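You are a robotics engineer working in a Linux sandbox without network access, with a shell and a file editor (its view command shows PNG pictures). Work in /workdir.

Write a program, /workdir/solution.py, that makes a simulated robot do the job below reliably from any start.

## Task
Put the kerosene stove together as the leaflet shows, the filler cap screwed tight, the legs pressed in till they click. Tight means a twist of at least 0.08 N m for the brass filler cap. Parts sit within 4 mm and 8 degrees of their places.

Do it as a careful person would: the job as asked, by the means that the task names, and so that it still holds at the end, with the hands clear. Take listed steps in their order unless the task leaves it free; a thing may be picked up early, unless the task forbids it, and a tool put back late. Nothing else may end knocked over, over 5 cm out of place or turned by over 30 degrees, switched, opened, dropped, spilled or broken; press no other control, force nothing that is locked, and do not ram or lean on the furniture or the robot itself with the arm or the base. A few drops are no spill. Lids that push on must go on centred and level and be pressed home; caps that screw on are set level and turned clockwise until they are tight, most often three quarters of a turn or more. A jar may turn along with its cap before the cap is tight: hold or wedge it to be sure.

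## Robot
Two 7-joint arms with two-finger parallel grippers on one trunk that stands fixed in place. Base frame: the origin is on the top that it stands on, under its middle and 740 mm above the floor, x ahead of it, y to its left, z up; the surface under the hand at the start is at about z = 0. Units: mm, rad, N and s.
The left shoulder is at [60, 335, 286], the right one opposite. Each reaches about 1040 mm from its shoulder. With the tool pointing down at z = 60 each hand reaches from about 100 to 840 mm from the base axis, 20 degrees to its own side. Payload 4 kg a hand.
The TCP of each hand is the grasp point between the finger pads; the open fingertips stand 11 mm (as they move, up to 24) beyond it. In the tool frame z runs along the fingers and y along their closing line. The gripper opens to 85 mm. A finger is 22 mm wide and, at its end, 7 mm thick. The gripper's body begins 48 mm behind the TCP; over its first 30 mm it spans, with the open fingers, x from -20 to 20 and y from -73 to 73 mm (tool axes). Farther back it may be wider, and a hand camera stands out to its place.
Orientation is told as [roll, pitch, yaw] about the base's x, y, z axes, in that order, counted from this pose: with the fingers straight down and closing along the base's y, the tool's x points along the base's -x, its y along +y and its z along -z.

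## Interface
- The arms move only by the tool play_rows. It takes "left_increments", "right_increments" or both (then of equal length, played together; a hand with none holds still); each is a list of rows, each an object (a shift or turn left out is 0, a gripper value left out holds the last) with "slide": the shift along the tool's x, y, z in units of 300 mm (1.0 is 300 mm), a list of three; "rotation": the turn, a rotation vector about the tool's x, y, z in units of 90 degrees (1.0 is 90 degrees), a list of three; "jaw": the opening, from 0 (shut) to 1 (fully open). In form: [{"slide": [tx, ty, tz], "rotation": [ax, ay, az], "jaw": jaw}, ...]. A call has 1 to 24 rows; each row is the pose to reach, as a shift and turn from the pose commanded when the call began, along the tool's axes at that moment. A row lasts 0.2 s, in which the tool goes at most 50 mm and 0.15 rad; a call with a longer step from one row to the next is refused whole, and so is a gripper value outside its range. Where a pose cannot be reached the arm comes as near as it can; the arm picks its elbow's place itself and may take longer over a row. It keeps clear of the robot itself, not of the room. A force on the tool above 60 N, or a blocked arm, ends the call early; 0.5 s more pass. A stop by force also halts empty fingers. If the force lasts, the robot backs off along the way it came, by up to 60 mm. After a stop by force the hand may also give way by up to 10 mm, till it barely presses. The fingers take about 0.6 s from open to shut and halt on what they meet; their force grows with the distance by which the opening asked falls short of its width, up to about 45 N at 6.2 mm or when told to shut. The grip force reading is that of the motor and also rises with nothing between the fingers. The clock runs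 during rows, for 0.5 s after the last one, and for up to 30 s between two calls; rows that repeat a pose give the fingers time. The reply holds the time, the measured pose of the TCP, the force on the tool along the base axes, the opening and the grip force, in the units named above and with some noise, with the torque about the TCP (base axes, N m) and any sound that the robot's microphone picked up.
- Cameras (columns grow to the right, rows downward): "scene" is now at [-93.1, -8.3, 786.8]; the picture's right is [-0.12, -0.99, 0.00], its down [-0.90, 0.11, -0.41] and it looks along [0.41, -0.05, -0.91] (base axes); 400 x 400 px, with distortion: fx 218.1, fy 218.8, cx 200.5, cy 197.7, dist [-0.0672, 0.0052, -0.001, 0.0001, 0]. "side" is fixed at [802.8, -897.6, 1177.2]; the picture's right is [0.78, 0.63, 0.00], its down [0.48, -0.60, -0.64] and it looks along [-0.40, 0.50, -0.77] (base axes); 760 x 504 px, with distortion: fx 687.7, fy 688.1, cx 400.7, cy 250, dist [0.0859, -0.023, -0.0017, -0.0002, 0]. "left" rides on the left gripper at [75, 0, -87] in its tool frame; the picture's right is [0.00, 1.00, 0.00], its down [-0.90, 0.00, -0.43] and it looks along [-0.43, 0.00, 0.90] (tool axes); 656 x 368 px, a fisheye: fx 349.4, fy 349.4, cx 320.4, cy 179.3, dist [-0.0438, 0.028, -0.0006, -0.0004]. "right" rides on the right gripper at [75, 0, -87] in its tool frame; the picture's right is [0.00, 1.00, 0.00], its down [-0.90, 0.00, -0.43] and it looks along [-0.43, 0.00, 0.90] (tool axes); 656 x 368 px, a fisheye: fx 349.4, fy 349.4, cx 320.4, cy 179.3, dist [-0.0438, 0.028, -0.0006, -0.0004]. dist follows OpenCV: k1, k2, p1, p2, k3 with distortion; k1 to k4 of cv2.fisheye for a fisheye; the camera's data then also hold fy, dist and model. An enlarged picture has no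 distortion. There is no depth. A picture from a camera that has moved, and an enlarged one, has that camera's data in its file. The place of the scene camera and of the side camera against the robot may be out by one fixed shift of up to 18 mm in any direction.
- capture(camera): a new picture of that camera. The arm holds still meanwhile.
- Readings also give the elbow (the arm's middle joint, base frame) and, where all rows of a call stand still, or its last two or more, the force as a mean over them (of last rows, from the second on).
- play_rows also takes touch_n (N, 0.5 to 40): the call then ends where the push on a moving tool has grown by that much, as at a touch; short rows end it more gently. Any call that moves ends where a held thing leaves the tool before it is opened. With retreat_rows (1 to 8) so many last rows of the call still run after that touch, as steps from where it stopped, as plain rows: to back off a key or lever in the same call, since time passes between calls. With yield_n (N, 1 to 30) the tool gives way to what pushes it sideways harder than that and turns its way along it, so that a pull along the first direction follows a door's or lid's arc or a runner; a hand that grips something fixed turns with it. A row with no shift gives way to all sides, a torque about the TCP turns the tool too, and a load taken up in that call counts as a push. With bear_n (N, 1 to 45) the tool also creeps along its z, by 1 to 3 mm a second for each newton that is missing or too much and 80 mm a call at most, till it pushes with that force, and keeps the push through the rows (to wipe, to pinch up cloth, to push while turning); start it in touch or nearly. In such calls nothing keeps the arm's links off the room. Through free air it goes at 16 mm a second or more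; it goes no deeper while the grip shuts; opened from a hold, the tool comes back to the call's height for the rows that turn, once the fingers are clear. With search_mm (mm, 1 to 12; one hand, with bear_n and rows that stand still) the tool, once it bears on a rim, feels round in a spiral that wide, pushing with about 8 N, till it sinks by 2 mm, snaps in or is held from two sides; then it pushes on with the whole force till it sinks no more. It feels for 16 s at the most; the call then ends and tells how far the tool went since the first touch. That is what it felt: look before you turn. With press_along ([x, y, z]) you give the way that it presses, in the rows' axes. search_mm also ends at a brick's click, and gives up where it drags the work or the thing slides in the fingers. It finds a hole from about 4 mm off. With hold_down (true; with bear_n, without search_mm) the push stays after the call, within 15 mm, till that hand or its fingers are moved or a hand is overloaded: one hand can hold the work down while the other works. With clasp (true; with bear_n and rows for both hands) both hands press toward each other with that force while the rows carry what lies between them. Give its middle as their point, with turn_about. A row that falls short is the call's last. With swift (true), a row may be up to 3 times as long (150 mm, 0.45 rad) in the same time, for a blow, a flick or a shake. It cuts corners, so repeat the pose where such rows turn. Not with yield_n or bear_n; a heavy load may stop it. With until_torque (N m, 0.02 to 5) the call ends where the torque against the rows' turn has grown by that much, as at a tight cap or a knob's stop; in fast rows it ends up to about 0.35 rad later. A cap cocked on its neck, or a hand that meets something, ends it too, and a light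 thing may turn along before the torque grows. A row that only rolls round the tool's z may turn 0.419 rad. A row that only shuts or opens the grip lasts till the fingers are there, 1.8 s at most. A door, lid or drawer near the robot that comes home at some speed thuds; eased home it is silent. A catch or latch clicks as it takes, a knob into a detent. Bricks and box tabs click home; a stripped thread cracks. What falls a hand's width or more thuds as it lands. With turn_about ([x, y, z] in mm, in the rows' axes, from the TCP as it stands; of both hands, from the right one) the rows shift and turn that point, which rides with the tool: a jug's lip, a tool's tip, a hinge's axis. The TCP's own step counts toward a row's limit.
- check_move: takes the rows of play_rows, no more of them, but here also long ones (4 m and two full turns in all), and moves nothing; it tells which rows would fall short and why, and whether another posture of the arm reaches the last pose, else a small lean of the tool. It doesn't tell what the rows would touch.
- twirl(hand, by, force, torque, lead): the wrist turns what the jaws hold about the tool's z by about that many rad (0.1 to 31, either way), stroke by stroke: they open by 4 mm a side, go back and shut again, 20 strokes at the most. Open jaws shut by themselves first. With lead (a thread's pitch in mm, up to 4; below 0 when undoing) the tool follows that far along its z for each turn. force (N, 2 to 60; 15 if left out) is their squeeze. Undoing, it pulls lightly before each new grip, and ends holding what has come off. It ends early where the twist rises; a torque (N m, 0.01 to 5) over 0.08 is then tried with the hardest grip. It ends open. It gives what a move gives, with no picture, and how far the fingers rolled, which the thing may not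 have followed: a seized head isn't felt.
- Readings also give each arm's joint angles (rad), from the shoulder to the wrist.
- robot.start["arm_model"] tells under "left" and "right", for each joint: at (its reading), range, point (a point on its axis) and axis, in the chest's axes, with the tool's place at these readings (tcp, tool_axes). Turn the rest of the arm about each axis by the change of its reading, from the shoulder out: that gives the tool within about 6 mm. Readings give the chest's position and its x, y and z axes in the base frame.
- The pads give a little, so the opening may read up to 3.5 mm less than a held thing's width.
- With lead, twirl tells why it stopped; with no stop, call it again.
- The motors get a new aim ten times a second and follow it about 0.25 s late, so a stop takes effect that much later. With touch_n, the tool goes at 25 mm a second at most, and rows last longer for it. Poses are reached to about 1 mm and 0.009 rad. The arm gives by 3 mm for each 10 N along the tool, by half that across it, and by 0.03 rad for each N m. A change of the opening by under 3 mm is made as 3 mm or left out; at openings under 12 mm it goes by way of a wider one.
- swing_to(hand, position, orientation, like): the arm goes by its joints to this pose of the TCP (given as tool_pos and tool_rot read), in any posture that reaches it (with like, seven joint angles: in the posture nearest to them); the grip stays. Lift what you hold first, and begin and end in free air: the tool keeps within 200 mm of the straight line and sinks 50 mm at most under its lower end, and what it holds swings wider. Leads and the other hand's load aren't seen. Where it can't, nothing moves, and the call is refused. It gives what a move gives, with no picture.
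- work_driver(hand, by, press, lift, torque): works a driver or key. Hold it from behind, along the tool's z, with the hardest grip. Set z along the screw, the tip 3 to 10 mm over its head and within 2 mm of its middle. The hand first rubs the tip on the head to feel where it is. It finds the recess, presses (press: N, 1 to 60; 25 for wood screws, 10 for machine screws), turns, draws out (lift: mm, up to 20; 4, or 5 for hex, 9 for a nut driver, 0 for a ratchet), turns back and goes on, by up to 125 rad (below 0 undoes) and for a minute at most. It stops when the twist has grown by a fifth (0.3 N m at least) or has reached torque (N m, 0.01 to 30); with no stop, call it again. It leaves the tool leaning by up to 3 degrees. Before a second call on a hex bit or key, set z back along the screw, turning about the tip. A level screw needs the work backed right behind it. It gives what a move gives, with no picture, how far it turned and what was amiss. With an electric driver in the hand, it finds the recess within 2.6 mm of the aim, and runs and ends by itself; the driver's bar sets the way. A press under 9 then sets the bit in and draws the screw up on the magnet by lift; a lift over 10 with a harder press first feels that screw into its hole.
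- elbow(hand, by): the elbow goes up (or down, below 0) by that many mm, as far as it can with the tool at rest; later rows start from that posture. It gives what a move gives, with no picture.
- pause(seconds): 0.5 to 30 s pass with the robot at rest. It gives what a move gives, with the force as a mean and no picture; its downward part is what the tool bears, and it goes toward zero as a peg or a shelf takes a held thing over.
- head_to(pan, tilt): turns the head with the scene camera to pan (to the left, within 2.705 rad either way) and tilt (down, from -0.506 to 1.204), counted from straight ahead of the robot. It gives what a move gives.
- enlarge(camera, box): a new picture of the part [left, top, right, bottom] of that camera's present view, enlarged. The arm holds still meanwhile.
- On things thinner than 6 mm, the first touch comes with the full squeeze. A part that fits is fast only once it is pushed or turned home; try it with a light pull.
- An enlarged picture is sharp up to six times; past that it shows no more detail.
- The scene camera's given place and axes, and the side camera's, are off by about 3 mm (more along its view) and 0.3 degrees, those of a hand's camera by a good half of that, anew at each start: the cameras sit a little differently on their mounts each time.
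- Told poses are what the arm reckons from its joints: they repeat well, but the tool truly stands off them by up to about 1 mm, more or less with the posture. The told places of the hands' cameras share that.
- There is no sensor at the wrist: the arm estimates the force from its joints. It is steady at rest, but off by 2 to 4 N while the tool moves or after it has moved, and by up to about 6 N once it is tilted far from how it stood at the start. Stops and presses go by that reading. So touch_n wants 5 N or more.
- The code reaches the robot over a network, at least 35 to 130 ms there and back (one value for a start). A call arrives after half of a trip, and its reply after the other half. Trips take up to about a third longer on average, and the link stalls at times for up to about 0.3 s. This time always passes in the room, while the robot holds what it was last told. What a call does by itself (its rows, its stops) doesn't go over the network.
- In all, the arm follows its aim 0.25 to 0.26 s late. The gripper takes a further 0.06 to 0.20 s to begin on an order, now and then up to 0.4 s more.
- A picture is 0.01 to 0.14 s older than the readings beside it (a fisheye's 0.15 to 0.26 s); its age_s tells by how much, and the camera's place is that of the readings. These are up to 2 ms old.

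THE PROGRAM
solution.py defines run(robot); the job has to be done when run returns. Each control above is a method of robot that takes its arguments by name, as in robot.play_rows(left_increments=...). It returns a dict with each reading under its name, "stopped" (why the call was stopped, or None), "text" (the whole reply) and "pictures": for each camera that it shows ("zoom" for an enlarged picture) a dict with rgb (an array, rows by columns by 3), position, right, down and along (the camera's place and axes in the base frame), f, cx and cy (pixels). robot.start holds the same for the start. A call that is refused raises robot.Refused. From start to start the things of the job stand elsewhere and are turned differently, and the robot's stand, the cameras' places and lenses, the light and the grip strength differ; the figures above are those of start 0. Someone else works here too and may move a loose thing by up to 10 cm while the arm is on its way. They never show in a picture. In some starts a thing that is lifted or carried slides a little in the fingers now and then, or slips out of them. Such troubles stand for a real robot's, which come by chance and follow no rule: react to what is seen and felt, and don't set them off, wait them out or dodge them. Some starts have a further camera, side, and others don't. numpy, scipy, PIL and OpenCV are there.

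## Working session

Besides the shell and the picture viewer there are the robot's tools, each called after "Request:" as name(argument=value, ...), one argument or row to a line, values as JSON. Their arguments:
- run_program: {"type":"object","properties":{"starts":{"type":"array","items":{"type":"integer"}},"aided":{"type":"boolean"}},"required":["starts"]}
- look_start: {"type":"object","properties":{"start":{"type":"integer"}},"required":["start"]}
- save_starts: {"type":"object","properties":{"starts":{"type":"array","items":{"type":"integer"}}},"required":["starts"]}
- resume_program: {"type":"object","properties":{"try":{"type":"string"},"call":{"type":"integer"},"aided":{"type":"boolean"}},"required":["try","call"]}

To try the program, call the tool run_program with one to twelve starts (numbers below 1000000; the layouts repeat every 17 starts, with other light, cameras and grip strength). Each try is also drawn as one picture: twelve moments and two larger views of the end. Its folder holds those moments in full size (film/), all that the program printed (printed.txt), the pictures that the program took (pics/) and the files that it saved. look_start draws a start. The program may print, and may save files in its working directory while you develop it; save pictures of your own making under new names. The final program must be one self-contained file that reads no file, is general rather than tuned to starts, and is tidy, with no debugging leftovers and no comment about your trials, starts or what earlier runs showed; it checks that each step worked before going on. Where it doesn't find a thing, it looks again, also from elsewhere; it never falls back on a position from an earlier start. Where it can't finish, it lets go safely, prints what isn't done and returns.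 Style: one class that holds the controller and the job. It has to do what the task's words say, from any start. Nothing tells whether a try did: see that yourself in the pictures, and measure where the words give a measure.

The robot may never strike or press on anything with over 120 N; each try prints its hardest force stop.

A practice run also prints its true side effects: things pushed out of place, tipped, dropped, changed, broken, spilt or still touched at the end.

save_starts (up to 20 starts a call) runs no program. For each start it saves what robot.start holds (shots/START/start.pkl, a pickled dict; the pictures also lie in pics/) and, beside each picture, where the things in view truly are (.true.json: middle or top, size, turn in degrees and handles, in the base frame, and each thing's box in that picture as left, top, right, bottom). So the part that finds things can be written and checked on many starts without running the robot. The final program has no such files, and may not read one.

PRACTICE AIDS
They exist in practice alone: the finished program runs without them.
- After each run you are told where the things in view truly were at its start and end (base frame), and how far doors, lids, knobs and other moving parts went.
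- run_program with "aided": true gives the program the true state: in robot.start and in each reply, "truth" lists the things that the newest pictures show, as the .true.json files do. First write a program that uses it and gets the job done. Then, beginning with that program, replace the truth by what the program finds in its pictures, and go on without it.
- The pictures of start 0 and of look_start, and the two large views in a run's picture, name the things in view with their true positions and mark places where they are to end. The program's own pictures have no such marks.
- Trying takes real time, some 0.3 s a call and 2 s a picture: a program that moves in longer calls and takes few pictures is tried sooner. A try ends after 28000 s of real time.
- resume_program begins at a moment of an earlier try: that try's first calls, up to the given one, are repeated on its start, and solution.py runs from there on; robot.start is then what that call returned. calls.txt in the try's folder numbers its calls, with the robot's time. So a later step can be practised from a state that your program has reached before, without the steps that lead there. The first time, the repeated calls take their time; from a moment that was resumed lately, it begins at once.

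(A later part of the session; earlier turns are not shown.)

```bash
cd /workdir/dev; cat src/b_vision.py src/b_vision2.py
```

```text
# ---------------------------------------------------------------- pictures

def project(view, points):
    """The pixels at which a view shows points of the base frame."""
    x, y, z = np.moveaxis((points - view.pose[:3, 3]) @ view.pose[:3, :3], -1, 0)
    if view.fisheye is None:
        scale = 1 / np.maximum(z, 1.0)
    else:
        radius = np.hypot(x, y) + 1e-9
        angle = np.arctan2(radius, z)
        scale = angle * np.polyval([*view.fisheye[::-1], 1], np.minimum(angle, 1.3) ** 2) / radius
    return np.stack([view.f * scale * x + view.centre[0], view.f * scale * y + view.centre[1]], -1)


def within(view, pixels, margin=3):
    return ((pixels >= margin) & (pixels < np.array(view.rgb.shape[1::-1]) - 1 - margin)).all(-1)


def lookup(image, pixels, layer=Ellipsis):
    column = np.clip(pixels[..., 0] + 0.5, 0, image.shape[-1] - 1).astype(int)
    row = np.clip(pixels[..., 1] + 0.5, 0, image.shape[-2] - 1).astype(int)
    return image[layer, row, column]


def pixel_size(view, point):
    return np.linalg.norm(point - view.pose[:3, 3]) / view.f


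def tones(view):
    """The picture with its shadows lifted, so that edges count alike in light and shade."""
    if "tones" not in view.cache:
        lifted = np.sqrt(view.rgb.astype(np.float32) + 6)
        view.cache["tones"] = lifted * (11 / np.median(lifted))
    return view.cache["tones"]


def edge_layers(view, shrink):
    """For eight directions, how clearly an edge runs across them at each pixel of the shrunk picture."""
    if shrink not in view.cache:
        image = cv2.GaussianBlur(tones(view), (0, 0), 0.7 * shrink)[::shrink, ::shrink]
        dx, dy = (cv2.Sobel(image, cv2.CV_32F, *order) / 8 for order in ((1, 0), (0, 1)))
        angles = np.arange(8, dtype=np.float32) * np.pi / 8
        slopes = np.stack([np.linalg.norm(dx * np.cos(a) + dy * np.sin(a), axis=2) for a in angles])
        clear = np.maximum(slopes - np.roll(slopes, 4, 0) - np.median(slopes), 0)
        view.cache[shrink] = clear / (clear + 0.35)
    return view.cache[shrink]


def visible_outline(view, thing, others, pixels_apart):
    """The points and directions, in the thing's frame, of those of its edges that a view shows."""
    eye = view.pose[:3, 3]
    spacing = pixels_apart * pixel_size(view, carried(thing.pose, thing.model.centre))
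    points, directions = outline(thing.model, carried(inverse(thing.pose), eye), spacing)
    placed = carried(thing.pose, points)
    shown = within(view, project(view, placed))
    shown[shown] = ~hidden(placed[shown], eye, [thing, *view.robot, *others])
    return points[shown], directions[shown]


def edge_normals(view, points, directions):
    pixels = project(view, points)
    along = project(view, points + 0.1 * directions) - pixels
    along /= np.linalg.norm(along, axis=-1, keepdims=True) + 1e-12
    return pixels, along[..., ::-1] * (1, -1)


def match_edges(view, thing, others, window):
    """Pair the thing's edges with the picture's.

    Gives the model's points, each one's miss in pixels, how that changes as the point moves,
    and how far the pairing can be trusted.
    """
    points, directions = visible_outline(view, thing, others, 5)
    points, directions = carried(thing.pose, points), directions @ thing.pose[:3, :3].T
    pixels, normals = edge_normals(view, points, directions)
    if "slopes" not in view.cache:
        image = cv2.GaussianBlur(tones(view), (0, 0), 0.9)
        slopes = np.stack([cv2.Sobel(image, cv2.CV_32F, *order) / 8 for order in ((1, 0), (0, 1))])
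        view.cache["slopes"] = np.moveaxis(slopes, -1, 1), np.median(np.linalg.norm(slopes, axis=-1))
    slopes, grain = view.cache["slopes"]
    steps = np.arange(-window - 0.5, window + 0.6, 0.25)
    probes = (pixels[:, None] + steps[:, None] * normals[:, None]).T[::-1]
    dx, dy = (np.stack([map_coordinates(c, probes, order=1, mode="nearest") for c in slope]) for slope in slopes)
    across = np.linalg.norm(dx * normals[:, 0] + dy * normals[:, 1], axis=0)
    along = np.linalg.norm(dy * normals[:, 0] - dx * normals[:, 1], axis=0)
    clear = np.maximum(across - 1.5 * along - grain, 0)
    clear = clear / (clear + 0.15)
    clear[1:-1] *= (across[1:-1] >= across[:-2]) & (across[1:-1] >= across[2:])
    clear[[0, -1]] = 0
    best = (clear * np.exp(-0.5 * (steps[:, None] / window) ** 2)).argmax(0)
    change = np.stack([((project(view, points + 0.1 * axis) - pixels) * normals).sum(1) for axis in (X, Y, Z)], 1)
    return points, steps[best], change / 0.1, clear[best, np.arange(len(best))]


def solve_robustly(slopes, misses, trust, offset, softness):
    """The step, in units of each parameter's spread, that best takes up the misses."""
    step = np.zeros(slopes.shape[1])
    for _ in range(6):
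        weight = 0.3 * trust / (1 + ((misses - slopes @ step) / softness) ** 2)
        normal = slopes.T @ (weight[:, None] * slopes) + np.eye(len(step))
        step = np.linalg.solve(normal, slopes.T @ (weight * misses) - offset)
    return step


def align(views, thing, others, freedom):
    """Move the thing, within the freedom's twists, to where its edges roughly meet those of the views."""
    random = np.random.default_rng(0)
    pivot, start = carried(thing.pose, thing.model.centre), thing.pose
    reach = np.max(np.linalg.norm(freedom[:, :3], axis=1) + np.linalg.norm(freedom[:, 3:], axis=1) * thing.model.size / 2)
    edges = [visible_outline(view, thing, others, 8) for view in views]
    best, spread = np.zeros((1, len(freedom))), 1.0
    while True:
        tries = best[random.integers(len(best), size=150 * len(freedom))]
        tries = np.vstack([best, tries + spread * random.uniform(-1, 1, tries.shape)])
        poses = twisted(start, tries @ freedom, pivot)
        score, finest = -0.01 * (tries ** 2).sum(1), True
        for view, (points, directions) in zip(views, edges):
            if len(points) < 8:
                continue
            sizes = np.array([spread * reach / 6, thing.model.size / 30]) / pixel_size(view, pivot)
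            shrink = int(2 ** np.floor(np.log2(np.clip(sizes.min(), 1, 8))))
            finest &= sizes[0] < 0.4
            keep = random.permutation(len(points))[:250]
            pixels, normals = edge_normals(view, carried(poses, points[keep]),
                                           directions[keep] @ np.swapaxes(poses[:, :3, :3], 1, 2))
            layer = np.round(np.arctan2(normals[..., 1], normals[..., 0]) * 8 / np.pi).astype(int) % 8
            found = lookup(edge_layers(view, shrink), pixels / shrink, layer) * within(view, pixels)
            score += found.mean(1) / len(views)
        order = np.argsort(-score)
        best, spread = tries[order[:8]], spread / 2
        if finest:
            thing.pose = poses[order[0]]
            return


def refine(views, thing, others, freedom):
    """Settle the thing on the edges near its own.  Gives the share of its edges that the views bear out."""
    pivot, offset = carried(thing.pose, thing.model.centre), np.zeros(len(freedom))
    for window in (3.0, 2.0, 1.5):
        points, misses, change, trust = map(np.concatenate, zip(*(match_edges(v, thing, others, window) for v in views)))
        if len(points) < 12:
            return 0.0
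        slopes = np.hstack([change, np.cross(points - pivot, change)]) @ freedom.T
        step = solve_robustly(slopes, misses, trust, offset, window / 3)
        thing.pose, offset = twisted(thing.pose, step @ freedom, pivot), offset + step
    return float(np.mean(trust * np.exp(-0.5 * (misses - slopes @ step) ** 2)))


def fit(views, thing, others, freedom):
    align(views, thing, others, freedom)
    return refine(views, thing, others, freedom)


def freedom_of(shifts=(), turns=()):
    """Twists for a fit: each shift and each turn is a vector as long as it may be large."""
    return np.array([[*v, 0, 0, 0] for v in shifts] + [[0, 0, 0, *v] for v in turns], float)


# ---------------------------------------------------------------- finding things

def ramp(value, zero, one):
    return np.clip((value - zero) / (one - zero), 0, 1)


def table_pixels(rgb):
    """Where a picture shows the pink table top."""
    red, green, blue = np.moveaxis(np.log(cv2.GaussianBlur(rgb, (0, 0), 1.0).astype(np.float32) + 4), -1, 0)
    return (red - green > 0.2) & (red - green < 0.7) & (green - blue < 0.7 * (red - green)) & (green > blue - 0.15) & (red > 4.2)


def colour_share(view, colours):
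    """How much each pixel has one of the named colours, judged against the table's."""
    if "colours" not in view.cache:
        logs = np.log(cv2.GaussianBlur(view.rgb, (0, 0), 0.6).astype(np.float32) + 4)
        table = table_pixels(view.rgb)
        reference = np.median(logs[table], axis=0) if table.mean() > 0.02 else np.log([180, 128, 118])
        red, green, blue = np.moveaxis(logs - reference, -1, 0)
        yellow, greenish = ramp(green - blue, 0.15, 0.3) * ramp(red - green, -0.6, -0.45), ramp(red - green, -0.45, -0.65)
        plain = ramp(red - green, -0.08, -0.18) * (1 - greenish) * ramp(green - blue, 0.4, 0.25)
        view.cache["colours"] = {
            "yellow": yellow, "green": greenish, "pale": plain * ramp(green, -0.7, -0.4),
            "dark": ramp(red, -0.4, -0.75) * (1 - greenish * ramp(green, -1.0, -0.6)) * ramp(green - blue, 0.5, 0.35),
            "steel": np.maximum(plain, ramp(red, -0.15, -0.35)) * (1 - yellow) * (1 - greenish)}
    return np.max([view.cache["colours"][name] for name in colours], axis=0)


def uncovered(view, things):
    """A mask of the pixels that show neither the robot nor one of the things."""
    mask = np.ones(view.rgb.shape[:2], np.uint8)
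    for thing in [*view.robot, *things]:
        for patch in thing.model.patches:
            points = carried(thing.pose, patch)
            points = points[(points - view.pose[:3, 3]) @ view.pose[:3, 2] > 30]
            if len(points) > 2:
                cv2.fillConvexPoly(mask, cv2.convexHull(np.clip(project(view, points), -4000, 4000).astype(np.int32)), 0)
    return cv2.erode(mask, np.ones((3, 3), np.uint8)).astype(np.float32)


def colour_match(model, poses, views, masks, shares, samples):
    """For each pose, how well the views show a model's colours on it and others around it."""
    score = np.zeros(len(poses))
    for points, weight in ((model.core, 1.0), (model.halo, -0.7)):
        placed, hits, seen = carried(poses, points[:samples]), 0.0, 0.2 * samples
        for view, share, mask in zip(views, shares, masks):
            pixels = project(view, placed)
            shown = within(view, pixels)
            hits, seen = hits + (lookup(share, pixels) * shown).sum(1), seen + (lookup(mask, pixels) * shown).sum(1)
        score += weight * hits / seen
    return score


def likely_poses(model, stance, views, masks, shares, area):
    """The few places and turns in an area where the colours best match a model in a stance."""
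    step = max(4.0, model.size / 14)
    spots = grid(area, step)
    middles, promising = spots + Z * carried(stance, model.centre)[2], np.zeros(len(spots), bool)
    reach = step + max(distance(model, model.centre[None])[0], 0)
    for view, share in zip(views, shares):
        pixels = project(view, middles)
        away = cv2.distanceTransform((share < 0.6).astype(np.uint8), cv2.DIST_L2, 3)
        promising |= within(view, pixels) & (lookup(away, pixels) * np.linalg.norm(middles - view.pose[:3, 3], axis=1) / view.f < reach)
    fold = model.fold if abs(stance[2, 2]) > 0.99 else 1
    yaws = np.arange(0, 2 * np.pi / fold, 15 * DEG) if fold else np.zeros(1)
    centred = shifted(stance, -carried(stance, model.centre) * (1, 1, 0))
    poses = (frame(spots[promising, None], turn(Z, yaws)) @ centred).reshape(-1, 4, 4)
    poses = poses[(outside(area, carried(poses, model.core[:10])) < 10).all(1)]
    for samples, keep in ((10, 2000), (60, None)):
        score = colour_match(model, poses, views, masks, shares, samples)
        order = np.argsort(-score)[:keep]
        poses, score = poses[order], score[order]
    found = []
    while len(found) < 5 and len(score) and score[0] > 0.2:
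        found.append(poses[0])
        centres = carried(poses, model.centre)
        alike = (poses[:, :3, :3] * poses[0, :3, :3]).sum((1, 2)) > 1 + 2 * np.cos(25 * DEG)
        apart = (np.linalg.norm(centres - centres[0], axis=1) > min(model.size / 2, 3 * step)) | ~alike
        poses, score = poses[apart], score[apart]
    return found


def outside(area, points):
    """How far points lie outside a convex area whose corners run anticlockwise; below zero inside."""
    sides = np.roll(area, -1, 0) - area
    normals = sides[:, ::-1] * (1, -1) / np.linalg.norm(sides, axis=1, keepdims=True)
    return (points[..., :2] @ normals.T - (area * normals).sum(1)).max(-1)


def grid(area, step):
    """Points that far apart all over an area of the table."""
    (left, front), (right, back) = area.min(0), area.max(0)
    spots = np.stack(np.meshgrid(np.arange(left, right, step), np.arange(front, back, step), 0.0), -1).reshape(-1, 3)
    return spots[outside(area, spots) < 0]


def square(middle, half):
    return middle[:2] + half * np.array([(-1, -1), (1, -1), (1, 1), (-1, 1)])


def clarity(view, points, things):
    """How well a view shows each of the points, from 0 to 1."""
    eye = view.pose[:3, 3]
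    shown = within(view, project(view, points), 15)
    shown[shown] = ~hidden(points[shown], eye, [*view.robot, *things])
    covered = np.array([gap(point, things, reach=1) < 0 for point in points])
    return np.maximum(shown * ramp(np.linalg.norm(points - eye, axis=1), 800, 550), covered)


def on_table(thing, shift, yaw):
    """The freedom of a thing that rests on a level surface."""
    round_from_above = thing.model.fold == 0 and abs(thing.pose[2, 2]) > 0.99
    return freedom_of([shift * X, shift * Y], [] if round_from_above else [yaw * Z])


def table_outline(picture):
    """The corners of the table top, from a picture of the scene camera."""
    mask = cv2.morphologyEx(table_pixels(picture["rgb"]).astype(np.uint8), cv2.MORPH_OPEN, np.ones((5, 5), np.uint8))
    _, labels, stats, _ = cv2.connectedComponentsWithStats(mask)
    sizes = stats[:, cv2.CC_STAT_AREA] * (np.arange(len(stats)) > 0)
    pixels = np.argwhere((sizes > 0.1 * sizes.max())[labels])[:, None, ::-1].astype(float)
    lens = np.array([[picture["f"], 0, picture["cx"]], [0, picture.get("fy", picture["f"]), picture["cy"]], [0, 0, 1]])
    slopes = cv2.undistortPoints(pixels, lens, picture.get("dist"))[:, 0]
    rays = slopes @ np.stack([picture["right"], picture["down"]]) + picture["along"]
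    rays = rays[rays[:, 2] < -0.3]
    points = picture["position"] - rays * picture["position"][2] / rays[:, 2:]
    corners = cv2.boxPoints(cv2.minAreaRect(points[:, :2].astype(np.float32)))
    return cv2.convexHull(corners, clockwise=False)[:, 0].astype(float)


def camera_pose(picture):
    axes = np.stack([picture["right"], picture["down"], picture["along"]], 1)
    return frame(picture["position"], Rotation.from_matrix(axes).as_matrix())


def search(sought, views, known, area, guesses=()):
    """The places in an area of the table where the views may show a thing, the likeliest first, with their merits."""
    model, found, poses = sought.model, [], list(guesses)
    masks = [uncovered(view, known) for view in views]
    shares = [colour_share(view, model.colours) * mask for view, mask in zip(views, masks)]
    for stance in sought.stances:
        poses += likely_poses(model, stance, views, masks, shares, area)
    for pose in poses:
        thing = Record(model=model, pose=pose)
        shown = np.array([core_shown(view, mask, thing) for view, mask in zip(views, masks)])
        showing, thing.shown = [view for view, row in zip(views, shown) if row.mean() > 0.25], shown.any(0).mean()
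        if thing.shown > 0.5 and showing:
            freedom = np.vstack([on_table(thing, max(4, model.size / 10), 12 * DEG), freedom_of([3 * Z])])
            thing.support = fit(showing, thing, known, freedom)
            thing.merit = thing.support * colour_match(model, thing.pose[None], views, masks, shares, 60)[0]
            thing.pose = shifted(thing.pose, Z * (pose[2, 3] - thing.pose[2, 3]))
            if gap(carried(thing.pose, model.core), [MAST, *known]) > -2:
                found.append(thing)
    return sorted(found, key=lambda thing: -thing.merit)


def colour_volume(model, views, known, centre, radius):
    """Cells in the space over a part of the table that tell how well the views bear out a model's colours there.

    A cell is near 1 where all views that can see it show those colours, near -1 where they do not,
    and lower still inside the known things.
    """
    cell, reach = max(3.0, model.size / 24), radius + model.size
    top = max(surface(thing)[:, 2].max() for thing in known) if known else 0.0
    axes = [np.arange(-reach, reach, cell) + centre[0], np.arange(-reach, reach, cell) + centre[1],
            np.arange(-model.size, top + 1.5 * model.size, cell)]
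    points = np.stack(np.meshgrid(*axes, indexing="ij"), -1).reshape(-1, 3)
    room = gaps(points, known, 0.7 * model.size)
    values = np.where(room < -cell / 2, -3.0, -1.0).astype(np.float32)
    near = (room >= -cell / 2) & (room < 0.7 * model.size) & (np.linalg.norm((points - centre)[:, :2], axis=1) < radius)
    votes, weights = 0.0, 0.7
    for view in views:
        pixels = project(view, points[near])
        shown = within(view, pixels) * lookup(uncovered(view, []), pixels)
        shown[shown > 0] = ~hidden(points[near][shown > 0], view.pose[:3, 3], known)
        share = lookup(colour_share(view, model.colours), pixels)
        votes, weights = votes + shown * (3 * share - 2), weights + shown
    values[near] = np.maximum(votes / weights, -1)
    return Record(values=values.reshape([len(axis) for axis in axes]), origin=points[0], cell=cell, points=points)


def attitudes(model):
    """Rotations that cover, some 15 degrees apart, all the ways in which a model can be turned."""
    count = 220 if model.fold == 0 else 120
    tilts, headings = np.arccos(np.linspace(1, -1, count)), np.arange(count) * np.pi * (3 - np.sqrt(5))
    rolls = np.arange(0, 2 * np.pi / model.fold, 2 * np.pi / min(model.size / 2.4, 60)) if model.fold else np.zeros(1)
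    return ((turn(Z, headings) @ turn(Y, tilts))[:, None] @ turn(Z, rolls)).reshape(-1, 3, 3)


def likely_anywhere(model, volume, count):
    """The poses, at any height and tilt, at which a model best fills the cells that have its colours."""
    values, strides = volume.values.ravel(), np.array(volume.values.strides) // volume.values.itemsize
    nearness = uniform_filter(np.maximum(volume.values, 0) ** 2, int(0.7 * model.size / volume.cell) | 1).ravel()
    spots = np.argsort(-nearness)[:30000]
    rotations, rows = attitudes(model), []
    for number, rotation in enumerate(rotations):
        core, halo = (np.round((points - model.centre) @ rotation.T / volume.cell).astype(int) @ strides
                      for points in (model.core, model.halo))
        kept = spots[np.argpartition(-values.take(spots + core[:12, None], mode="clip").sum(0), 400)[:400]]
        score = (values.take(kept + core[:, None], mode="clip").mean(0)
                 - np.maximum(values.take(kept + halo[:, None], mode="clip"), 0).mean(0))
        rows += [(score[best], kept[best], number) for best in np.argsort(-score)[:40]]
    _, spots, numbers = np.array(sorted(rows, reverse=True)).T.astype(int)
    centres, rotations, found = volume.points[spots], rotations[numbers], []
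    while len(found) < count and len(centres):
        found.append(frame(centres[0] - rotations[0] @ model.centre, rotations[0]))
        alike = (rotations * rotations[0]).sum((1, 2)) > 1 + 2 * np.cos(30 * DEG)
        if model.fold == 0:
            alike = rotations[:, :, 2] @ rotations[0, :, 2] > np.cos(25 * DEG)
        apart = (np.linalg.norm(centres - centres[0], axis=1) > 2.5 * volume.cell) | ~alike
        centres, rotations = centres[apart], rotations[apart]
    return found


def search_anywhere(model, views, known, centre, radius, guesses=()):
    """The likeliest pose of a thing that may lie on or against the known ones near a place, with its merit."""
    known = [thing for thing in known if np.linalg.norm((surface(thing) - centre)[:, :2], axis=1).min() < radius + 60]
    volume, found = colour_volume(model, views, known, centre, radius), []
    for pose in [*guesses, *likely_anywhere(model, volume, 30)]:
        thing = Record(model=model, pose=pose)
        for size in (1.0, 0.4):
            turns = 0.2 * size * thing.pose[:3, :3].T[:3 if model.fold else 2]
            support = fit(views, thing, known, freedom_of(1.3 * size * volume.cell * np.eye(3), turns))
            if support < 0.2:
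                break
        cells = (carried(thing.pose, model.core) - volume.origin) / volume.cell
        colour = np.maximum(map_coordinates(volume.values, cells.T, order=0, cval=-1), -1).mean()
        afloat = gaps(surface(thing), known, 20).min() - 3
        thing.merit = support * ramp(colour, -0.8, 0.4) * ramp(afloat, 6, 0)
        found.append(thing)
    return max(found, key=lambda thing: thing.merit)


def register(view, things, others):
    """Take up the small error in a view's pose by fitting things that are known.  Gives the fit's support."""
    seen = group(things)
    support = fit([view], seen, others, freedom_of([3 * X, 3 * Y, 2 * Z], [0.01 * Z]))
    if support > 0.25:
        view.pose = things[0].pose @ inverse(seen.pose) @ view.pose
    return support


def core_shown(view, mask, thing):
    pixels = project(view, carried(thing.pose, thing.model.core))
    return within(view, pixels) * lookup(mask, pixels)


def hand_eye(sights, others, pose):
    """The pose of a thing and the camera's shift on its mount that agree best with several views.

    Each sight is a view and the thing as fitted to that view alone.
    """
    own = freedom_of([10 * X, 10 * Y, 0.6 * Z], [0.002 * X, 0.002 * Y, 0.1 * Z])
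    mount = freedom_of([2 * X, 2 * Y, 3 * Z], [0.003 * X, 0.003 * Y, 0.003 * Z])
    equations = []
    for view, seen in sights:
        points, misses, change, trust = match_edges(view, seen, others, 2.0)
        points_now = carried(pose @ inverse(seen.pose), points)
        misses = misses + ((points - points_now) * change).sum(1)
        eye, axes = view.pose[:3, 3], view.pose[:3, :3]
        slopes = np.hstack([np.hstack([change, np.cross(points - pose[:3, 3], change)]) @ own.T,
                            -np.hstack([change @ axes, np.cross(points - eye, change) @ axes]) @ mount.T])
        equations.append((slopes, misses, trust))
    slopes, misses, trust = map(np.concatenate, zip(*equations))
    step = np.zeros(12)
    for softness in (30.0, 3.0, 0.7):
        step += solve_robustly(slopes, misses - slopes @ step, trust, step, softness)
    return twisted(pose, step[:6] @ own, pose[:3, 3]), twisted(np.eye(4), step[6:] @ mount, np.zeros(3))
```

```bash
cd /workdir/dev; cat t_dbg.py t_a.py off.py build.sh state.sh
```

```text
import pickle, time, traceback, base64, zlib
np.set_printoptions(precision=2,suppress=True,linewidth=200)
LOG=open('log.txt','w')
def log(*a): print(*a,file=LOG,flush=True)
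_print=print
def print(*a,**k):
    _print(*a,**k)
    if not k: log('SAY',*a)
def P(T): return '%s %s'%(T[:3,3].round(2),(Rotation.from_matrix(T[:3,:3]).as_rotvec()/DEG).round(2))
KIND={id(m):k for k,m in MODELS.items()}
_search=search; QUIET=[0]
def search(sought,*a,**k):
    QUIET[0]+=1; r=_search(sought,*a,**k); QUIET[0]-=1
    if r and r[0].merit>0.05: log('search',sought.kind,'ZOOM' if a[0][0].fisheye is None else '',[(round(float(t.merit),2),round(float(t.support),2),round(float(t.shown),2),carried(t.pose,t.model.centre).round().tolist()) for t in r[:3]])
    return r
def draw(views,thing,others):
    for v in views:
        if not hasattr(v,'shown'): v.shown=v.rgb.copy()
        pts,_=visible_outline(v,thing,others,7)
        for u in project(v,carried(thing.pose,pts)): cv2.circle(v.shown,(int(round(u[0])),int(round(u[1]))),1,(255,0,0) if 'green' in thing.model.colours else (0,255,255),-1)
        cv2.imwrite('o%03d.jpg'%v.n,v.shown[...,::-1])
_anywhere=search_anywhere
def search_anywhere(model,views,known,*a,**k):
    t=time.process_time(); QUIET[0]+=1; r=_anywhere(model,views,known,*a,**k); QUIET[0]-=1
    log('ANYWHERE',KIND.get(id(model)),[v.n for v in views],'merit %.2f'%r.merit,middle(r),'axis',r.pose[:3,2],'%.1fs'%(time.process_time()-t)); draw(views,r,known)
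    return r
_fit=fit
def fit(views,thing,others,freedom):
    a=thing.pose; s=_fit(views,thing,others,freedom)
    if not QUIET[0]:
        c=thing.model.centre*(1,1,0) if id(thing.model) in KIND else thing.model.centre
        log('  fit',KIND.get(id(thing.model)),[v.n for v in views],'s=%.2f'%s,'at',carried(thing.pose,c),'moved',carried(thing.pose,c)-carried(a,c),(Rotation.from_matrix(thing.pose[:3,:3]@a[:3,:3].T).as_rotvec()/DEG).round(2))
        draw(views,thing,others)
    return s
class Dbg(StoveBuilder):
    n=0; calls=0
    def act(self,control,**a):
        before=self.now
        try: return super().act(control,**a)
        finally:
            r=self.now; self.calls+=r is not before
            if r is before: log('REFUSED',control,a if control=='swing_to' else '')
            h=a.get('hand') or next((h for h in HANDS if h+'_increments' in a),None) or (control=='pause' and next((h for h in HANDS if self.held[h]),None))
            if h:
                extra=[l for l in r['text'].split('\n') if not l.startswith(('clock','left_','right_','chest','head','left joints','right joints','truth'))]
                log('  #%d %.1f %s %s'%(self.calls,r['clock'],control[:5],h[0]),r[h+'_tool_pos'],r[h+'_tool_rot'],'F',r[h+'_ft_force'],'w',r[h+'_gripper_width'],{k:v for k,v in a.items() if k not in('hand','position','orientation','like','seconds',h+'_increments')} or '',r[h+'_joint angles'] if control=='swing_to' else '',' | '.join(extra))
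    def view(self,hand,points=None):
        v=super().view(hand,points); self.n+=1; self.calls+=1; v.n=self.n
        slim=lambda ts:[(t.kind,t.pose) for t in ts]
        d={k:x for k,x in vars(v).items() if k not in('cache','robot','rgb')}
        d.update(hand=hand,now={k:x for k,x in self.now.items() if k not in('pictures','text')},things=slim(self.things),png=cv2.imencode('.png',v.rgb)[1],table=self.table)
        pickle.dump(d,open('v%03d.pkl'%self.n,'wb')); log('  view',self.n,hand,'zoom %.1f'%(v.f/349.4))
        return v
    def truth(self,hand,part):
        if 'truth' not in self.robot.start: return
        r=self.robot.capture(camera=hand); self.calls+=1
        ts=sorted(r.get('truth',[]),key=lambda t:np.linalg.norm(np.array(t['centre'])-middle(part)))
        log('TRUTH',[(t['name'],t['centre'],t['yaw'],t['tilt']) for t in ts[:1]],'mine',middle(part))
    def confirm(self,hand,part,seat):
        log('RELEASED',part.kind,P(part.pose))
        try: super().confirm(hand,part,seat)
        finally: self.truth(hand,part)
    def work(self,step):
        self.checkpoint('step %d %s try %d'%([s is step for s in self.steps].index(True),step.kind,step.tries))
        super().work(step)
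    def survey(self):
        if not self.things: super().survey()
        log('FOUND',[(t.kind,t.pose[:3,3].round().tolist()) for t in self.things],'LOST',[s.kind for s in self.lost])
    def plan(self,part,*a):
        t=time.process_time(); p=super().plan(part,*a)
        log('PLAN',part.kind,middle(part),len(a[0]),p and (p.hand,round(p.cost,1),[g is p.grip for g in GRIPS[part.kind]].index(True),'tilts',round(angle_between(p.take.tool[:3,2],-Z)/DEG),round(angle_between(p.put.tool[:3,2],-Z)/DEG)),'%.1fs'%(time.process_time()-t)); return p
    def checkpoint(self,name):
        class Pk(pickle.Pickler):
            def persistent_id(s,o): return KIND.get(id(o))
        d={k:x for k,x in vars(self).items() if k not in('robot','now')}; d['now']={k:x for k,x in self.now.items() if k not in('pictures','text')}
        d['lenses']={h:{**l,'rgb':np.zeros((368,656,0),np.uint8)} for h,l in self.lenses.items()}
        with open('ck%04d.pkl'%self.calls,'wb') as f: Pk(f).dump(d)
        log('CHECKPOINT',self.calls,name,'clock',self.now['clock'])
def builder(robot,cls=Dbg):
    if 'STATE' not in globals(): return cls(robot)
    import io
    class Un(pickle.Unpickler):
        def persistent_load(s,k): return MODELS[k]
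    b=cls.__new__(cls); vars(b).update(Un(io.BytesIO(zlib.decompress(base64.b64decode(STATE)))).load()); b.robot=robot; b.now=robot.start
    return b
def run(robot):
    b=builder(robot)
    try: b.run()
    except Exception: log(traceback.format_exc())
    log('END cpu',time.process_time(),'clock',b.now['clock'])
"""offline: load a checkpoint with the readings of the last view"""
import sys,pickle,glob,time,re
sys.path.insert(0,'/workdir/dev')
from stove import *
import stove
np.set_printoptions(precision=2,suppress=True,linewidth=200)
class Un(pickle.Unpickler):
    def persistent_load(s,k): return MODELS[k]
def load(run,call):
    d=sorted(glob.glob('/workdir/runs/%s*'%run))[0]
    b=StoveBuilder.__new__(StoveBuilder); vars(b).update(Un(open(d+'/ck%04d.pkl'%call,'rb')).load())
    b.dir=d
    if not hasattr(b,'now'): b.now=pickle.load(open(d+'/v%03d.pkl'%b.n,'rb'))['now']
    return b
def view(b,n):
    v=Record(**pickle.load(open(b.dir+'/v%03d.pkl'%n,'rb'))); v.rgb=cv2.imdecode(v.png,1); v.cache={}
    old=b.now; b.now=v.now; v.robot=[MAST,*b.body(HANDS[v.hand=='left']),*[b.body(v.hand)[k] for k in (0,1,4)]]; b.now=old
    return v
def overlay(v,thing,others=(),scale=2,col=(255,255,0),img=None):
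    if img is None: img=cv2.resize(np.clip((v.rgb/255.)**0.6*255,0,255).astype(np.uint8)[...,::-1],None,fx=scale,fy=scale,interpolation=cv2.INTER_CUBIC)
    pts,_=visible_outline(v,thing,list(others),4)
    for u in project(v,carried(thing.pose,pts)): cv2.circle(img,(int(round((u[0]+.5)*scale-.5)),int(round((u[1]+.5)*scale-.5))),1,col,-1)
    return img
def truth(v,name,near):
    return min((t for t in v.now['truth'] if name in t['name']),key=lambda t:np.linalg.norm(np.array(t['centre'])-near))
#!/bin/bash
cd /workdir/dev; cat src/*.py > stove.py; cat stove.py "$@" > ../solution.py; python3 -m py_compile ../solution.py
#!/bin/bash
# state.sh run call -> t_state.py
python3 -c "
import base64,zlib,sys,glob
f=glob.glob('/workdir/runs/$1*/ck%04d.pkl'%$2)[0]
open('/workdir/dev/t_state.py','w').write('\nSTATE=%r\n'%base64.b64encode(zlib.compress(open(f,'rb').read())))"
```

```bash
cd /workdir/runs/022_start6; grep -n -E 'CHECKPOINT' log.txt | head -40; awk '/CHECKPOINT.*step 8 spreader try 1/{f=1} f{print; n++} n>75{exit}' log.txt | cut -c1-260
```

```text
107:CHECKPOINT 69 step 0 cap try 1 clock 99.5
218:CHECKPOINT 171 step 1 wick try 1 clock 287.1
251:CHECKPOINT 198 step 2 wick try 1 clock 328.1
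283:CHECKPOINT 224 step 3 wick try 1 clock 360.6
324:CHECKPOINT 255 step 4 wick try 1 clock 402.0
353:CHECKPOINT 278 step 5 wick try 1 clock 436.6
375:CHECKPOINT 297 step 5 wick try 2 clock 467.5
408:CHECKPOINT 324 step 6 wick try 1 clock 502.1
442:CHECKPOINT 351 step 7 narrow tube try 1 clock 540.1
475:CHECKPOINT 378 step 8 spreader try 1 clock 579.6
508:CHECKPOINT 405 step 8 spreader try 2 clock 633.8
582:CHECKPOINT 470 step 7 narrow tube try 2 clock 731.8
597:CHECKPOINT 483 step 8 spreader try 3 clock 766.6
629:CHECKPOINT 510 step 8 spreader try 4 clock 820.7
674:CHECKPOINT 544 step 8 spreader try 5 clock 920.5
718:CHECKPOINT 577 step 7 narrow tube try 3 clock 985.8
733:CHECKPOINT 590 step 8 spreader try 6 clock 1013.5
826:CHECKPOINT 669 step 8 spreader try 7 clock 1122.9
934:CHECKPOINT 761 step 7 narrow tube try 4 clock 1256.1
948:CHECKPOINT 773 step 8 spreader try 8 clock 1283.4
CHECKPOINT 378 step 8 spreader try 1 clock 579.6
PLAN spreader [ 38.26 433.57  12.5 ] 1 ('left', np.float64(18.2), 2, 'tilts', 70, 70) 0.9s
  #379 582.7 play_ l [256.6, 134.7, 198.7] [-0.002, -0.005, 2.878] F [1.0, 0.4, -2.2] w 27.6   
  #380 583.5 play_ l [257.0, 134.3, 219.1] [0.0, -0.002, 2.878] F [1.1, 0.0, -3.5] w 27.6   
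  #381 587.2 swing l [217.2, 412.9, 176.0] [-0.646, 0.14, -1.161] F [-0.7, -0.8, -2.2] w 27.6  [-0.065, 0.433, 0.386, 2.073, -0.01, 1.307, -1.55] 
  #382 590.9 swing l [43.2, 449.4, 218.2] [0.005, 1.218, 1.316] F [0.3, -3.0, -4.6] w 27.6  [-0.909, 0.819, 0.773, 2.023, -0.026, 1.641, -2.581] 
  #383 592.2 play_ l [41.7, 449.4, 128.3] [0.0, 1.225, 1.309] F [0.2, -0.8, -2.2] w 27.6   
  view 82 left zoom 3.0
  fit spreader [82] s=0.67 at [ 41.33 434.16  -0.13] moved [ 3.08  0.6  -0.13] [0. 0. 0.]
  #386 594.9 play_ l [46.1, 450.3, 40.7] [0.003, 1.227, 1.311] F [-1.0, -1.0, -4.1] w 27.6   
  view 83 left zoom 2.0
  fit spreader [82, 83] s=0.61 at [ 41.28 433.59  -1.37] moved [-0.05 -0.57 -1.24] [0. 0. 0.]
  #389 597.3 play_ l [45.0, 449.9, 40.4] [0.002, 1.223, 1.311] F [-0.1, -1.1, -3.5] w 27.6   
  #390 598.6 play_ l [45.5, 450.1, 27.9] [0.002, 1.225, 1.31] F [-1.9, 0.6, 0.1] w 27.6 {'touch_n': 9}  
  #391 600.7 play_ l [45.5, 449.9, 28.1] [0.002, 1.227, 1.312] F [-0.7, -0.8, -1.3] w 16.1   
  #392 603.0 play_ l [45.3, 449.9, 72.3] [0.0, 1.225, 1.309] F [0.6, -1.4, -3.3] w 16.1 {'touch_n': 20}  
  #393 606.2 swing l [165.9, 458.5, 113.6] [-0.201, 1.237, 0.071] F [-1.1, -1.0, -2.0] w 16.1  [-0.126, 1.072, 0.562, 1.878, -0.038, 1.485, -2.567] 
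  #394 609.1 swing l [280.8, 341.3, 159.0] [-0.204, 1.236, -0.981] F [-1.8, 0.7, -1.1] w 16.1  [0.709, 0.96, 0.459, 1.78, 0.171, 1.592, -2.602] 
  #395 612.0 swing l [253.6, 128.7, 213.3] [0.0, 1.23, -1.833] F [0.8, 0.6, -0.2] w 16.1  [1.55, 0.85, 0.356, 1.684, 0.379, 1.702, -2.635] 
  #396 613.0 pause l [253.9, 129.0, 213.2] [0.0, 1.23, -1.831] F [0.7, 0.7, -0.2] w 16.1   
  view 84 left zoom 1.9
  fit spreader [84] s=0.51 at [257.71 147.92 184.25] moved [-0.55  2.56  0.47] [-0.08  0.13  0.  ]
  fit narrow tube [84] s=0.00 at [253.86 135.11  77.63] moved [-2.   -0.86 -1.09] [-0.    0.   -0.37]
  fit narrow tube [84] s=0.00 at [253.57 134.57  79.18] moved [-2.29 -1.39  0.46] [ 0.    0.   -0.78]
SAY the narrow tube is not where it was
  #398 616.6 swing l [282.8, 343.0, 161.0] [-0.166, 1.232, -0.948] F [-0.3, -0.2, -0.1] w 16.1  [0.712, 0.953, 0.464, 1.782, 0.176, 1.588, -2.608] 
  #399 619.7 swing l [166.9, 461.8, 116.8] [-0.169, 1.236, 0.098] F [-1.4, -0.9, -1.5] w 16.1  [-0.168, 1.045, 0.499, 1.873, 0.002, 1.489, -2.63] 
  #400 622.6 swing l [45.0, 452.1, 77.6] [0.014, 1.232, 1.321] F [-1.5, -1.7, -5.0] w 16.1  [-1.03, 1.141, 0.562, 1.965, -0.183, 1.384, -2.635] 
  #401 627.2 play_ l [45.7, 452.6, 27.9] [0.012, 1.234, 1.319] F [-2.0, -1.2, -2.4] w 16.1 {'touch_n': 7}  stopped in row 18 (left hand): the force on the tool changed by as much as was asked; the commanded pose now lies on the row's line, as far along as the 
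  #402 628.5 play_ l [45.7, 452.5, 27.9] [0.012, 1.234, 1.319] F [-1.3, -0.9, -3.3] w 28.3   
  #403 629.7 play_ l [45.7, 452.6, 50.6] [0.012, 1.232, 1.32] F [-0.8, -1.7, -3.1] w 28.3   
  #404 630.8 play_ l [45.7, 452.6, 50.4] [0.012, 1.232, 1.318] F [-0.8, -1.8, -3.3] w 33.6   
  #405 633.8 play_ l [45.1, 452.2, 110.4] [0.012, 1.232, 1.318] F [-1.6, -0.5, -4.2] w 33.6 {'touch_n': 15}  
CHECKPOINT 405 step 8 spreader try 2 clock 633.8
  #406 635.3 play_ l [44.8, 451.2, 230.4] [0.01, 1.227, 1.318] F [-1.0, -0.9, -5.0] w 33.6   
  #407 637.7 swing l [177.8, 463.8, 249.5] [-0.302, 0.887, -0.028] F [-0.7, -0.9, -2.8] w 33.6  [-0.368, 0.478, 0.272, 1.897, 0.127, 1.67, -2.635] 
  #408 640.4 swing l [290.6, 328.9, 295.6] [-0.216, 0.569, -1.073] F [0.7, -1.0, 0.5] w 33.6  [0.398, 0.248, 0.131, 1.799, 0.204, 1.656, -2.435] 
  #409 643.0 swing l [235.3, 129.4, 370.5] [0.0, 0.347, -2.095] F [-0.6, 0.4, -1.0] w 33.6  [0.988, 0.019, -0.183, 1.696, 0.279, 1.641, -2.231] 
  view 85 left zoom 1.0
search tank  [(0.27, 0.46, 0.97, [255.0, 136.0, 79.0]), (0.27, 0.46, 0.97, [255.0, 136.0, 79.0]), (0.24, 0.44, 0.92, [255.0, 136.0, 79.0])]
  view 86 left zoom 2.9
search tank ZOOM [(0.31, 0.52, 1.0, [255.0, 135.0, 79.0]), (0.31, 0.52, 0.98, [255.0, 135.0, 79.0]), (0.31, 0.52, 0.97, [255.0, 135.0, 79.0])]
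  #413 650.8 swing l [219.5, 72.8, 359.4] [-0.002, 0.35, -2.093] F [0.6, -0.3, -2.6] w 33.6  [1.225, 0.133, -0.051, 1.606, 0.257, 1.646, -2.337] 
  view 87 left zoom 2.7
search tank ZOOM [(0.38, 0.65, 1.0, [255.0, 135.0, 79.0]), (0.38, 0.65, 1.0, [255.0, 135.0, 79.0]), (0.38, 0.65, 1.0, [255.0, 135.0, 79.0])]
PLAN spreader [ 41.28 433.59  11.13] 1 ('left', np.float64(18.3), 2, 'tilts', 70, 70) 0.7s
  #416 659.0 play_ l [219.5, 72.8, 359.6] [-0.002, 0.347, -2.093] F [0.5, -0.5, -2.6] w 28.3   
  #417 661.7 swing l [319.7, 285.8, 243.2] [-0.283, 0.578, -1.133] F [0.4, -0.4, -1.2] w 28.3  [0.497, 0.428, 0.194, 1.742, 0.124, 1.581, -2.426] 
  #418 664.3 swing l [207.2, 456.6, 167.3] [-0.396, 0.893, -0.112] F [-1.6, -1.3, -2.1] w 28.3  [-0.227, 0.724, 0.443, 1.881, -0.017, 1.517, -2.498] 
  #419 667.0 swing l [44.9, 449.5, 128.5] [-0.012, 1.222, 1.3] F [-1.1, -1.2, -4.3] w 28.3  [-0.974, 1.03, 0.663, 2.012, -0.147, 1.461, -2.581] 
  view 88 left zoom 3.0
  fit spreader [88] s=0.73 at [ 40.46 435.97  -1.29] moved [-0.83  2.37  0.08] [0. 0. 0.]
  #422 669.5 play_ l [44.9, 451.7, 39.4] [0.0, 1.225, 1.309] F [-1.2, -1.7, -2.6] w 28.3   
  view 89 left zoom 2.0
  fit spreader [88, 89] s=0.55 at [ 40.53 435.9   -1.12] moved [ 0.08 -0.07  0.17] [0. 0. 0.]
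  #425 672.5 play_ l [45.3, 452.5, 28.1] [0.002, 1.222, 1.309] F [-1.1, -1.5, -2.4] w 28.3 {'touch_n': 9}  
  #426 673.9 play_ l [45.3, 452.5, 28.3] [0.0, 1.224, 1.307] F [-0.3, -2.2, -3.7] w 16.1   
  #427 676.2 play_ l [44.9, 452.0, 72.9] [0.0, 1.222, 1.309] F [-3.1, -0.8, -3.2] w 16.1 {'touch_n': 20}  
  #428 678.5 play_ l [45.0, 451.7, 253.8] [0.0, 1.222, 1.307] F [-0.6, -1.7, -3.6] w 16.1   
REFUSED swing_to {'hand': 'left', 'position': [253.0707825501031, 134.48208730901166, 252.89995956522472], 'orientation': [4.440892098500626e-16, 1.2239999999999998, 0.5211117585027113], 'like': [-0.15215412808474665, 0.7261982846189587, -0.39556853131419756, 
  #428 678.5 swing l [45.0, 451.7, 253.8] [0.0, 1.222, 1.307] F [-0.6, -1.7, -3.6] w 16.1  [-0.902, 0.73, 0.771, 1.997, 0.024, 1.735, -2.609] 
  #429 679.5 play_ l [58.6, 454.6, 247.3] [-0.536, 1.149, 0.703] F [0.9, -1.5, -2.5] w 16.1   
  #430 680.5 play_ l [71.3, 454.0, 243.5] [-0.834, 1.009, 0.318] F [-1.0, -0.9, -3.7] w 16.1   
  #431 681.4 play_ l [84.8, 453.0, 239.5] [-0.996, 0.821, 0.078] F [-1.4, -1.5, -3.5] w 16.1   
  #432 682.4 play_ l [100.0, 452.0, 235.3] [-1.093, 0.628, -0.098] F [-1.3, -1.4, -3.2] w 16.1   
  #433 683.4 play_ l [112.7, 448.7, 231.6] [-1.134, 0.422, -0.237] F [-1.6, -1.6, -3.1] w 16.1   
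  #434 684.3 play_ l [126.9, 444.9, 228.0] [-1.166, 0.222, -0.37] F [-1.4, -2.2, -3.5] w 16.1   
  #435 685.3 play_ l [140.8, 439.6, 225.7] [-1.166, 0.014, -0.483] F [-0.8, -0.9, -4.1] w 16.1   
  #436 686.2 play_ l [154.7, 433.5, 221.9] [-1.157, -0.192, -0.597] F [-1.4, -0.4, -4.0] w 16.1   
  #437 687.2 play_ l [167.2, 425.2, 220.1] [-1.115, -0.387, -0.738] F [-0.7, -3.1, -3.0] w 16.1   
  #438 688.5 play_ l [179.4, 417.8, 218.6] [-1.059, -0.592, -0.881] F [-0.7, -0.6, -3.9] w 16.1   
  #439 689.5 play_ l [192.7, 406.3, 216.5] [-0.951, -0.784, -1.072] F [-1.1, -2.0, -4.0] w 16.1   
  #440 690.4 play_ l [203.8, 396.8, 214.9] [-0.784, -0.957, -1.314] F [0.0, -0.5, -2.6] w 16.1   
  #441 691.4 play_ l [214.4, 384.8, 214.2] [-0.483, -1.08, -1.696] F [-0.4, -0.5, -2.0] w 16.1   
  #442 692.5 play_ l [225.1, 372.4, 213.4] [-0.026, -1.141, -2.232] F [-0.9, -0.7, -3.4] w 16.1   
  #443 693.5 play_ l [234.3, 357.7, 214.4] [0.43, -1.101, -2.758] F [-1.0, -0.5, -3.7] w 16.1   
```

```bash
cd /workdir/runs/022_start6; cat /workdir/dev/mont.py; grep -n -B6 'narrow tube is not' log.txt | grep -E 'view|fit' | cut -c1-160; python3 /workdir/dev/mont.py /tmp/m.jpg 3 520 o084.jpg o090.jpg o083.jpg
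```

```text
import sys
from PIL import Image, ImageDraw
def mont(files,out,cols=2,size=None):
    ims=[Image.open(f).convert('RGB') for f in files]
    if size: ims=[m.resize((size,int(size*m.size[1]/m.size[0])),Image.LANCZOS) for m in ims]
    w=max(m.size[0] for m in ims); h=max(m.size[1] for m in ims)
    W=Image.new('RGB',(w*cols,h*((len(ims)+cols-1)//cols)))
    for i,m in enumerate(ims):
        ImageDraw.Draw(m).text((3,3),'/'.join(files[i].split('/')[-3:]).replace('/pics','')[-34:],fill=(255,255,0))
        W.paste(m,((i%cols)*w,(i//cols)*h))
    W.save(out)
if __name__=='__main__':
    mont(sys.argv[4:],sys.argv[1],int(sys.argv[2]),int(sys.argv[3]) or None)
495-  view 84 left zoom 1.9
496-  fit spreader [84] s=0.51 at [257.71 147.92 184.25] moved [-0.55  2.56  0.47] [-0.08  0.13  0.  ]
497-  fit narrow tube [84] s=0.00 at [253.86 135.11  77.63] moved [-2.   -0.86 -1.09] [-0.    0.   -0.37]
498-  fit narrow tube [84] s=0.00 at [253.57 134.57  79.18] moved [-2.29 -1.39  0.46] [ 0.    0.   -0.78]
566-  view 90 left zoom 1.9
567-  fit spreader [90] s=0.51 at [236.13 125.43 173.84] moved [-2.01  0.06 -0.13] [-0.07  0.26  0.  ]
568-  fit narrow tube [90] s=0.00 at [255.44 135.84  79.  ] moved [0. 0. 0.] [0. 0. 0.]
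569-  fit narrow tube [90] s=0.00 at [255.44 135.84  79.  ] moved [0. 0. 0.] [0. 0. 0.]
657-  fit spreader [102] s=0.44 at [249.89 116.35 173.48] moved [-0.44  0.54  2.46] [0.11 0.16 0.  ]
658-  fit spreader [102] s=0.41 at [249.99 116.2  173.38] moved [-0.35  0.4  11.36] [-0.07 -0.14  0.  ]
659-  fit spreader [102] s=0.17 at [249.69 115.57 159.54] moved [-0.65 -0.24  9.53] [-0.62  0.15 -0.  ]
660-  fit spreader [102] s=0.43 at [249.9  116.29 173.42] moved [-0.44  0.48  2.41] [ 0.04  0.06 -0.  ]
661-  fit narrow tube [102] s=0.00 at [254.91 135.32  79.  ] moved [0. 0. 0.] [0. 0. 0.]
662-  fit narrow tube [102] s=0.00 at [254.91 135.32  79.  ] moved [0. 0. 0.] [0. 0. 0.]
703-  fit spreader [108] s=0.48 at [257.03 146.85 184.06] moved [-0.22  2.01  3.17] [ 0.18  0.07 -0.  ]
704-  fit spreader [108] s=0.18 at [256.12 143.32 168.76] moved [-1.12 -1.51 -3.12] [-2.27  0.54  0.02]
705-  fit spreader [108] s=0.16 at [257.29 148.58 167.44] moved [0.04 3.75 7.55] [ 8.72 -2.12 -0.06]
706-  fit spreader [108] s=0.47 at [257.2  146.76 184.15] moved [-0.04  1.92  3.26] [ 0.12 -0.29 -0.  ]
707-  fit narrow tube [108] s=0.00 at [254.83 135.51  79.  ] moved [0. 0. 0.] [0. 0. 0.]
708-  fit narrow tube [108] s=0.00 at [254.83 135.51  79.  ] moved [0. 0. 0.] [0. 0. 0.]
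781-  fit spreader [115] s=0.50 at [245.22 131.13 178.62] moved [-0.97  0.6  -2.78] [0.37 0.09 0.  ]
782-  fit spreader [115] s=0.49 at [245.25 131.07 178.62] moved [-0.93  0.54  6.22] [ 0.22 -0.    0.  ]
783-  fit spreader [115] s=0.12 at [239.57 128.57 156.86] moved [-6.62 -1.96 -3.54] [-7.48 12.32  0.05]
784-  fit spreader [115] s=0.50 at [245.2  131.24 178.7 ] moved [-0.98  0.72 -2.7 ] [0.58 0.23 0.  ]
785-  fit narrow tube [115] s=0.00 at [254.83 135.51  79.  ] moved [0. 0. 0.] [0. 0. 0.]
786-  fit narrow tube [115] s=0.00 at [254.83 135.51  79.  ] moved [0. 0. 0.] [0. 0. 0.]
885-  fit spreader [121] s=0.49 at [243.66 136.62 183.57] moved [-1.01  1.09  2.47] [0.13 0.23 0.  ]
886-  fit spreader [121] s=0.47 at [243.62 136.42 183.54] moved [-1.05  0.89 11.43] [-0.38  0.25  0.  ]
887-  fit spreader [121] s=0.19 at [246.28 137.13 166.62] moved [1.61 1.6  6.51] [ 0.33 -2.38 -0.  ]
888-  fit spreader [121] s=0.48 at [243.66 136.58 183.61] moved [-1.01  1.05  2.5 ] [0.05 0.27 0.  ]
889-  fit narrow tube [121] s=0.00 at [254.69 135.33  79.  ] moved [0. 0. 0.] [0. 0. 0.]
890-  fit narrow tube [121] s=0.00 at [254.69 135.33  79.  ] moved [0. 0. 0.] [0. 0. 0.]
1015-  fit spreader [133] s=0.40 at [251.28 124.41 183.69] moved [-0.51 -0.74  2.96] [ 0.12  0.31 -0.  ]
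1016-  fit spreader [133] s=0.27 at [250.17 119.87 176.63] moved [-1.63 -5.27  4.9 ] [-9.11  2.3   0.02]
1017-  fit spreader [133] s=0.16 at [251.86 126.9  166.13] moved [0.07 1.76 6.41] [ 4.06 -1.17 -0.01]
1018-  fit spreader [133] s=0.40 at [251.34 124.37 183.66] moved [-0.45 -0.77  2.93] [ 0.09  0.14 -0.  ]
1019-  fit narrow tube [133] s=0.00 at [254.69 135.33  79.  ] moved [0. 0. 0.] [0. 0. 0.]
1020-  fit narrow tube [133] s=0.00 at [254.69 135.33  79.  ] moved [0. 0. 0.] [0. 0. 0.]
```

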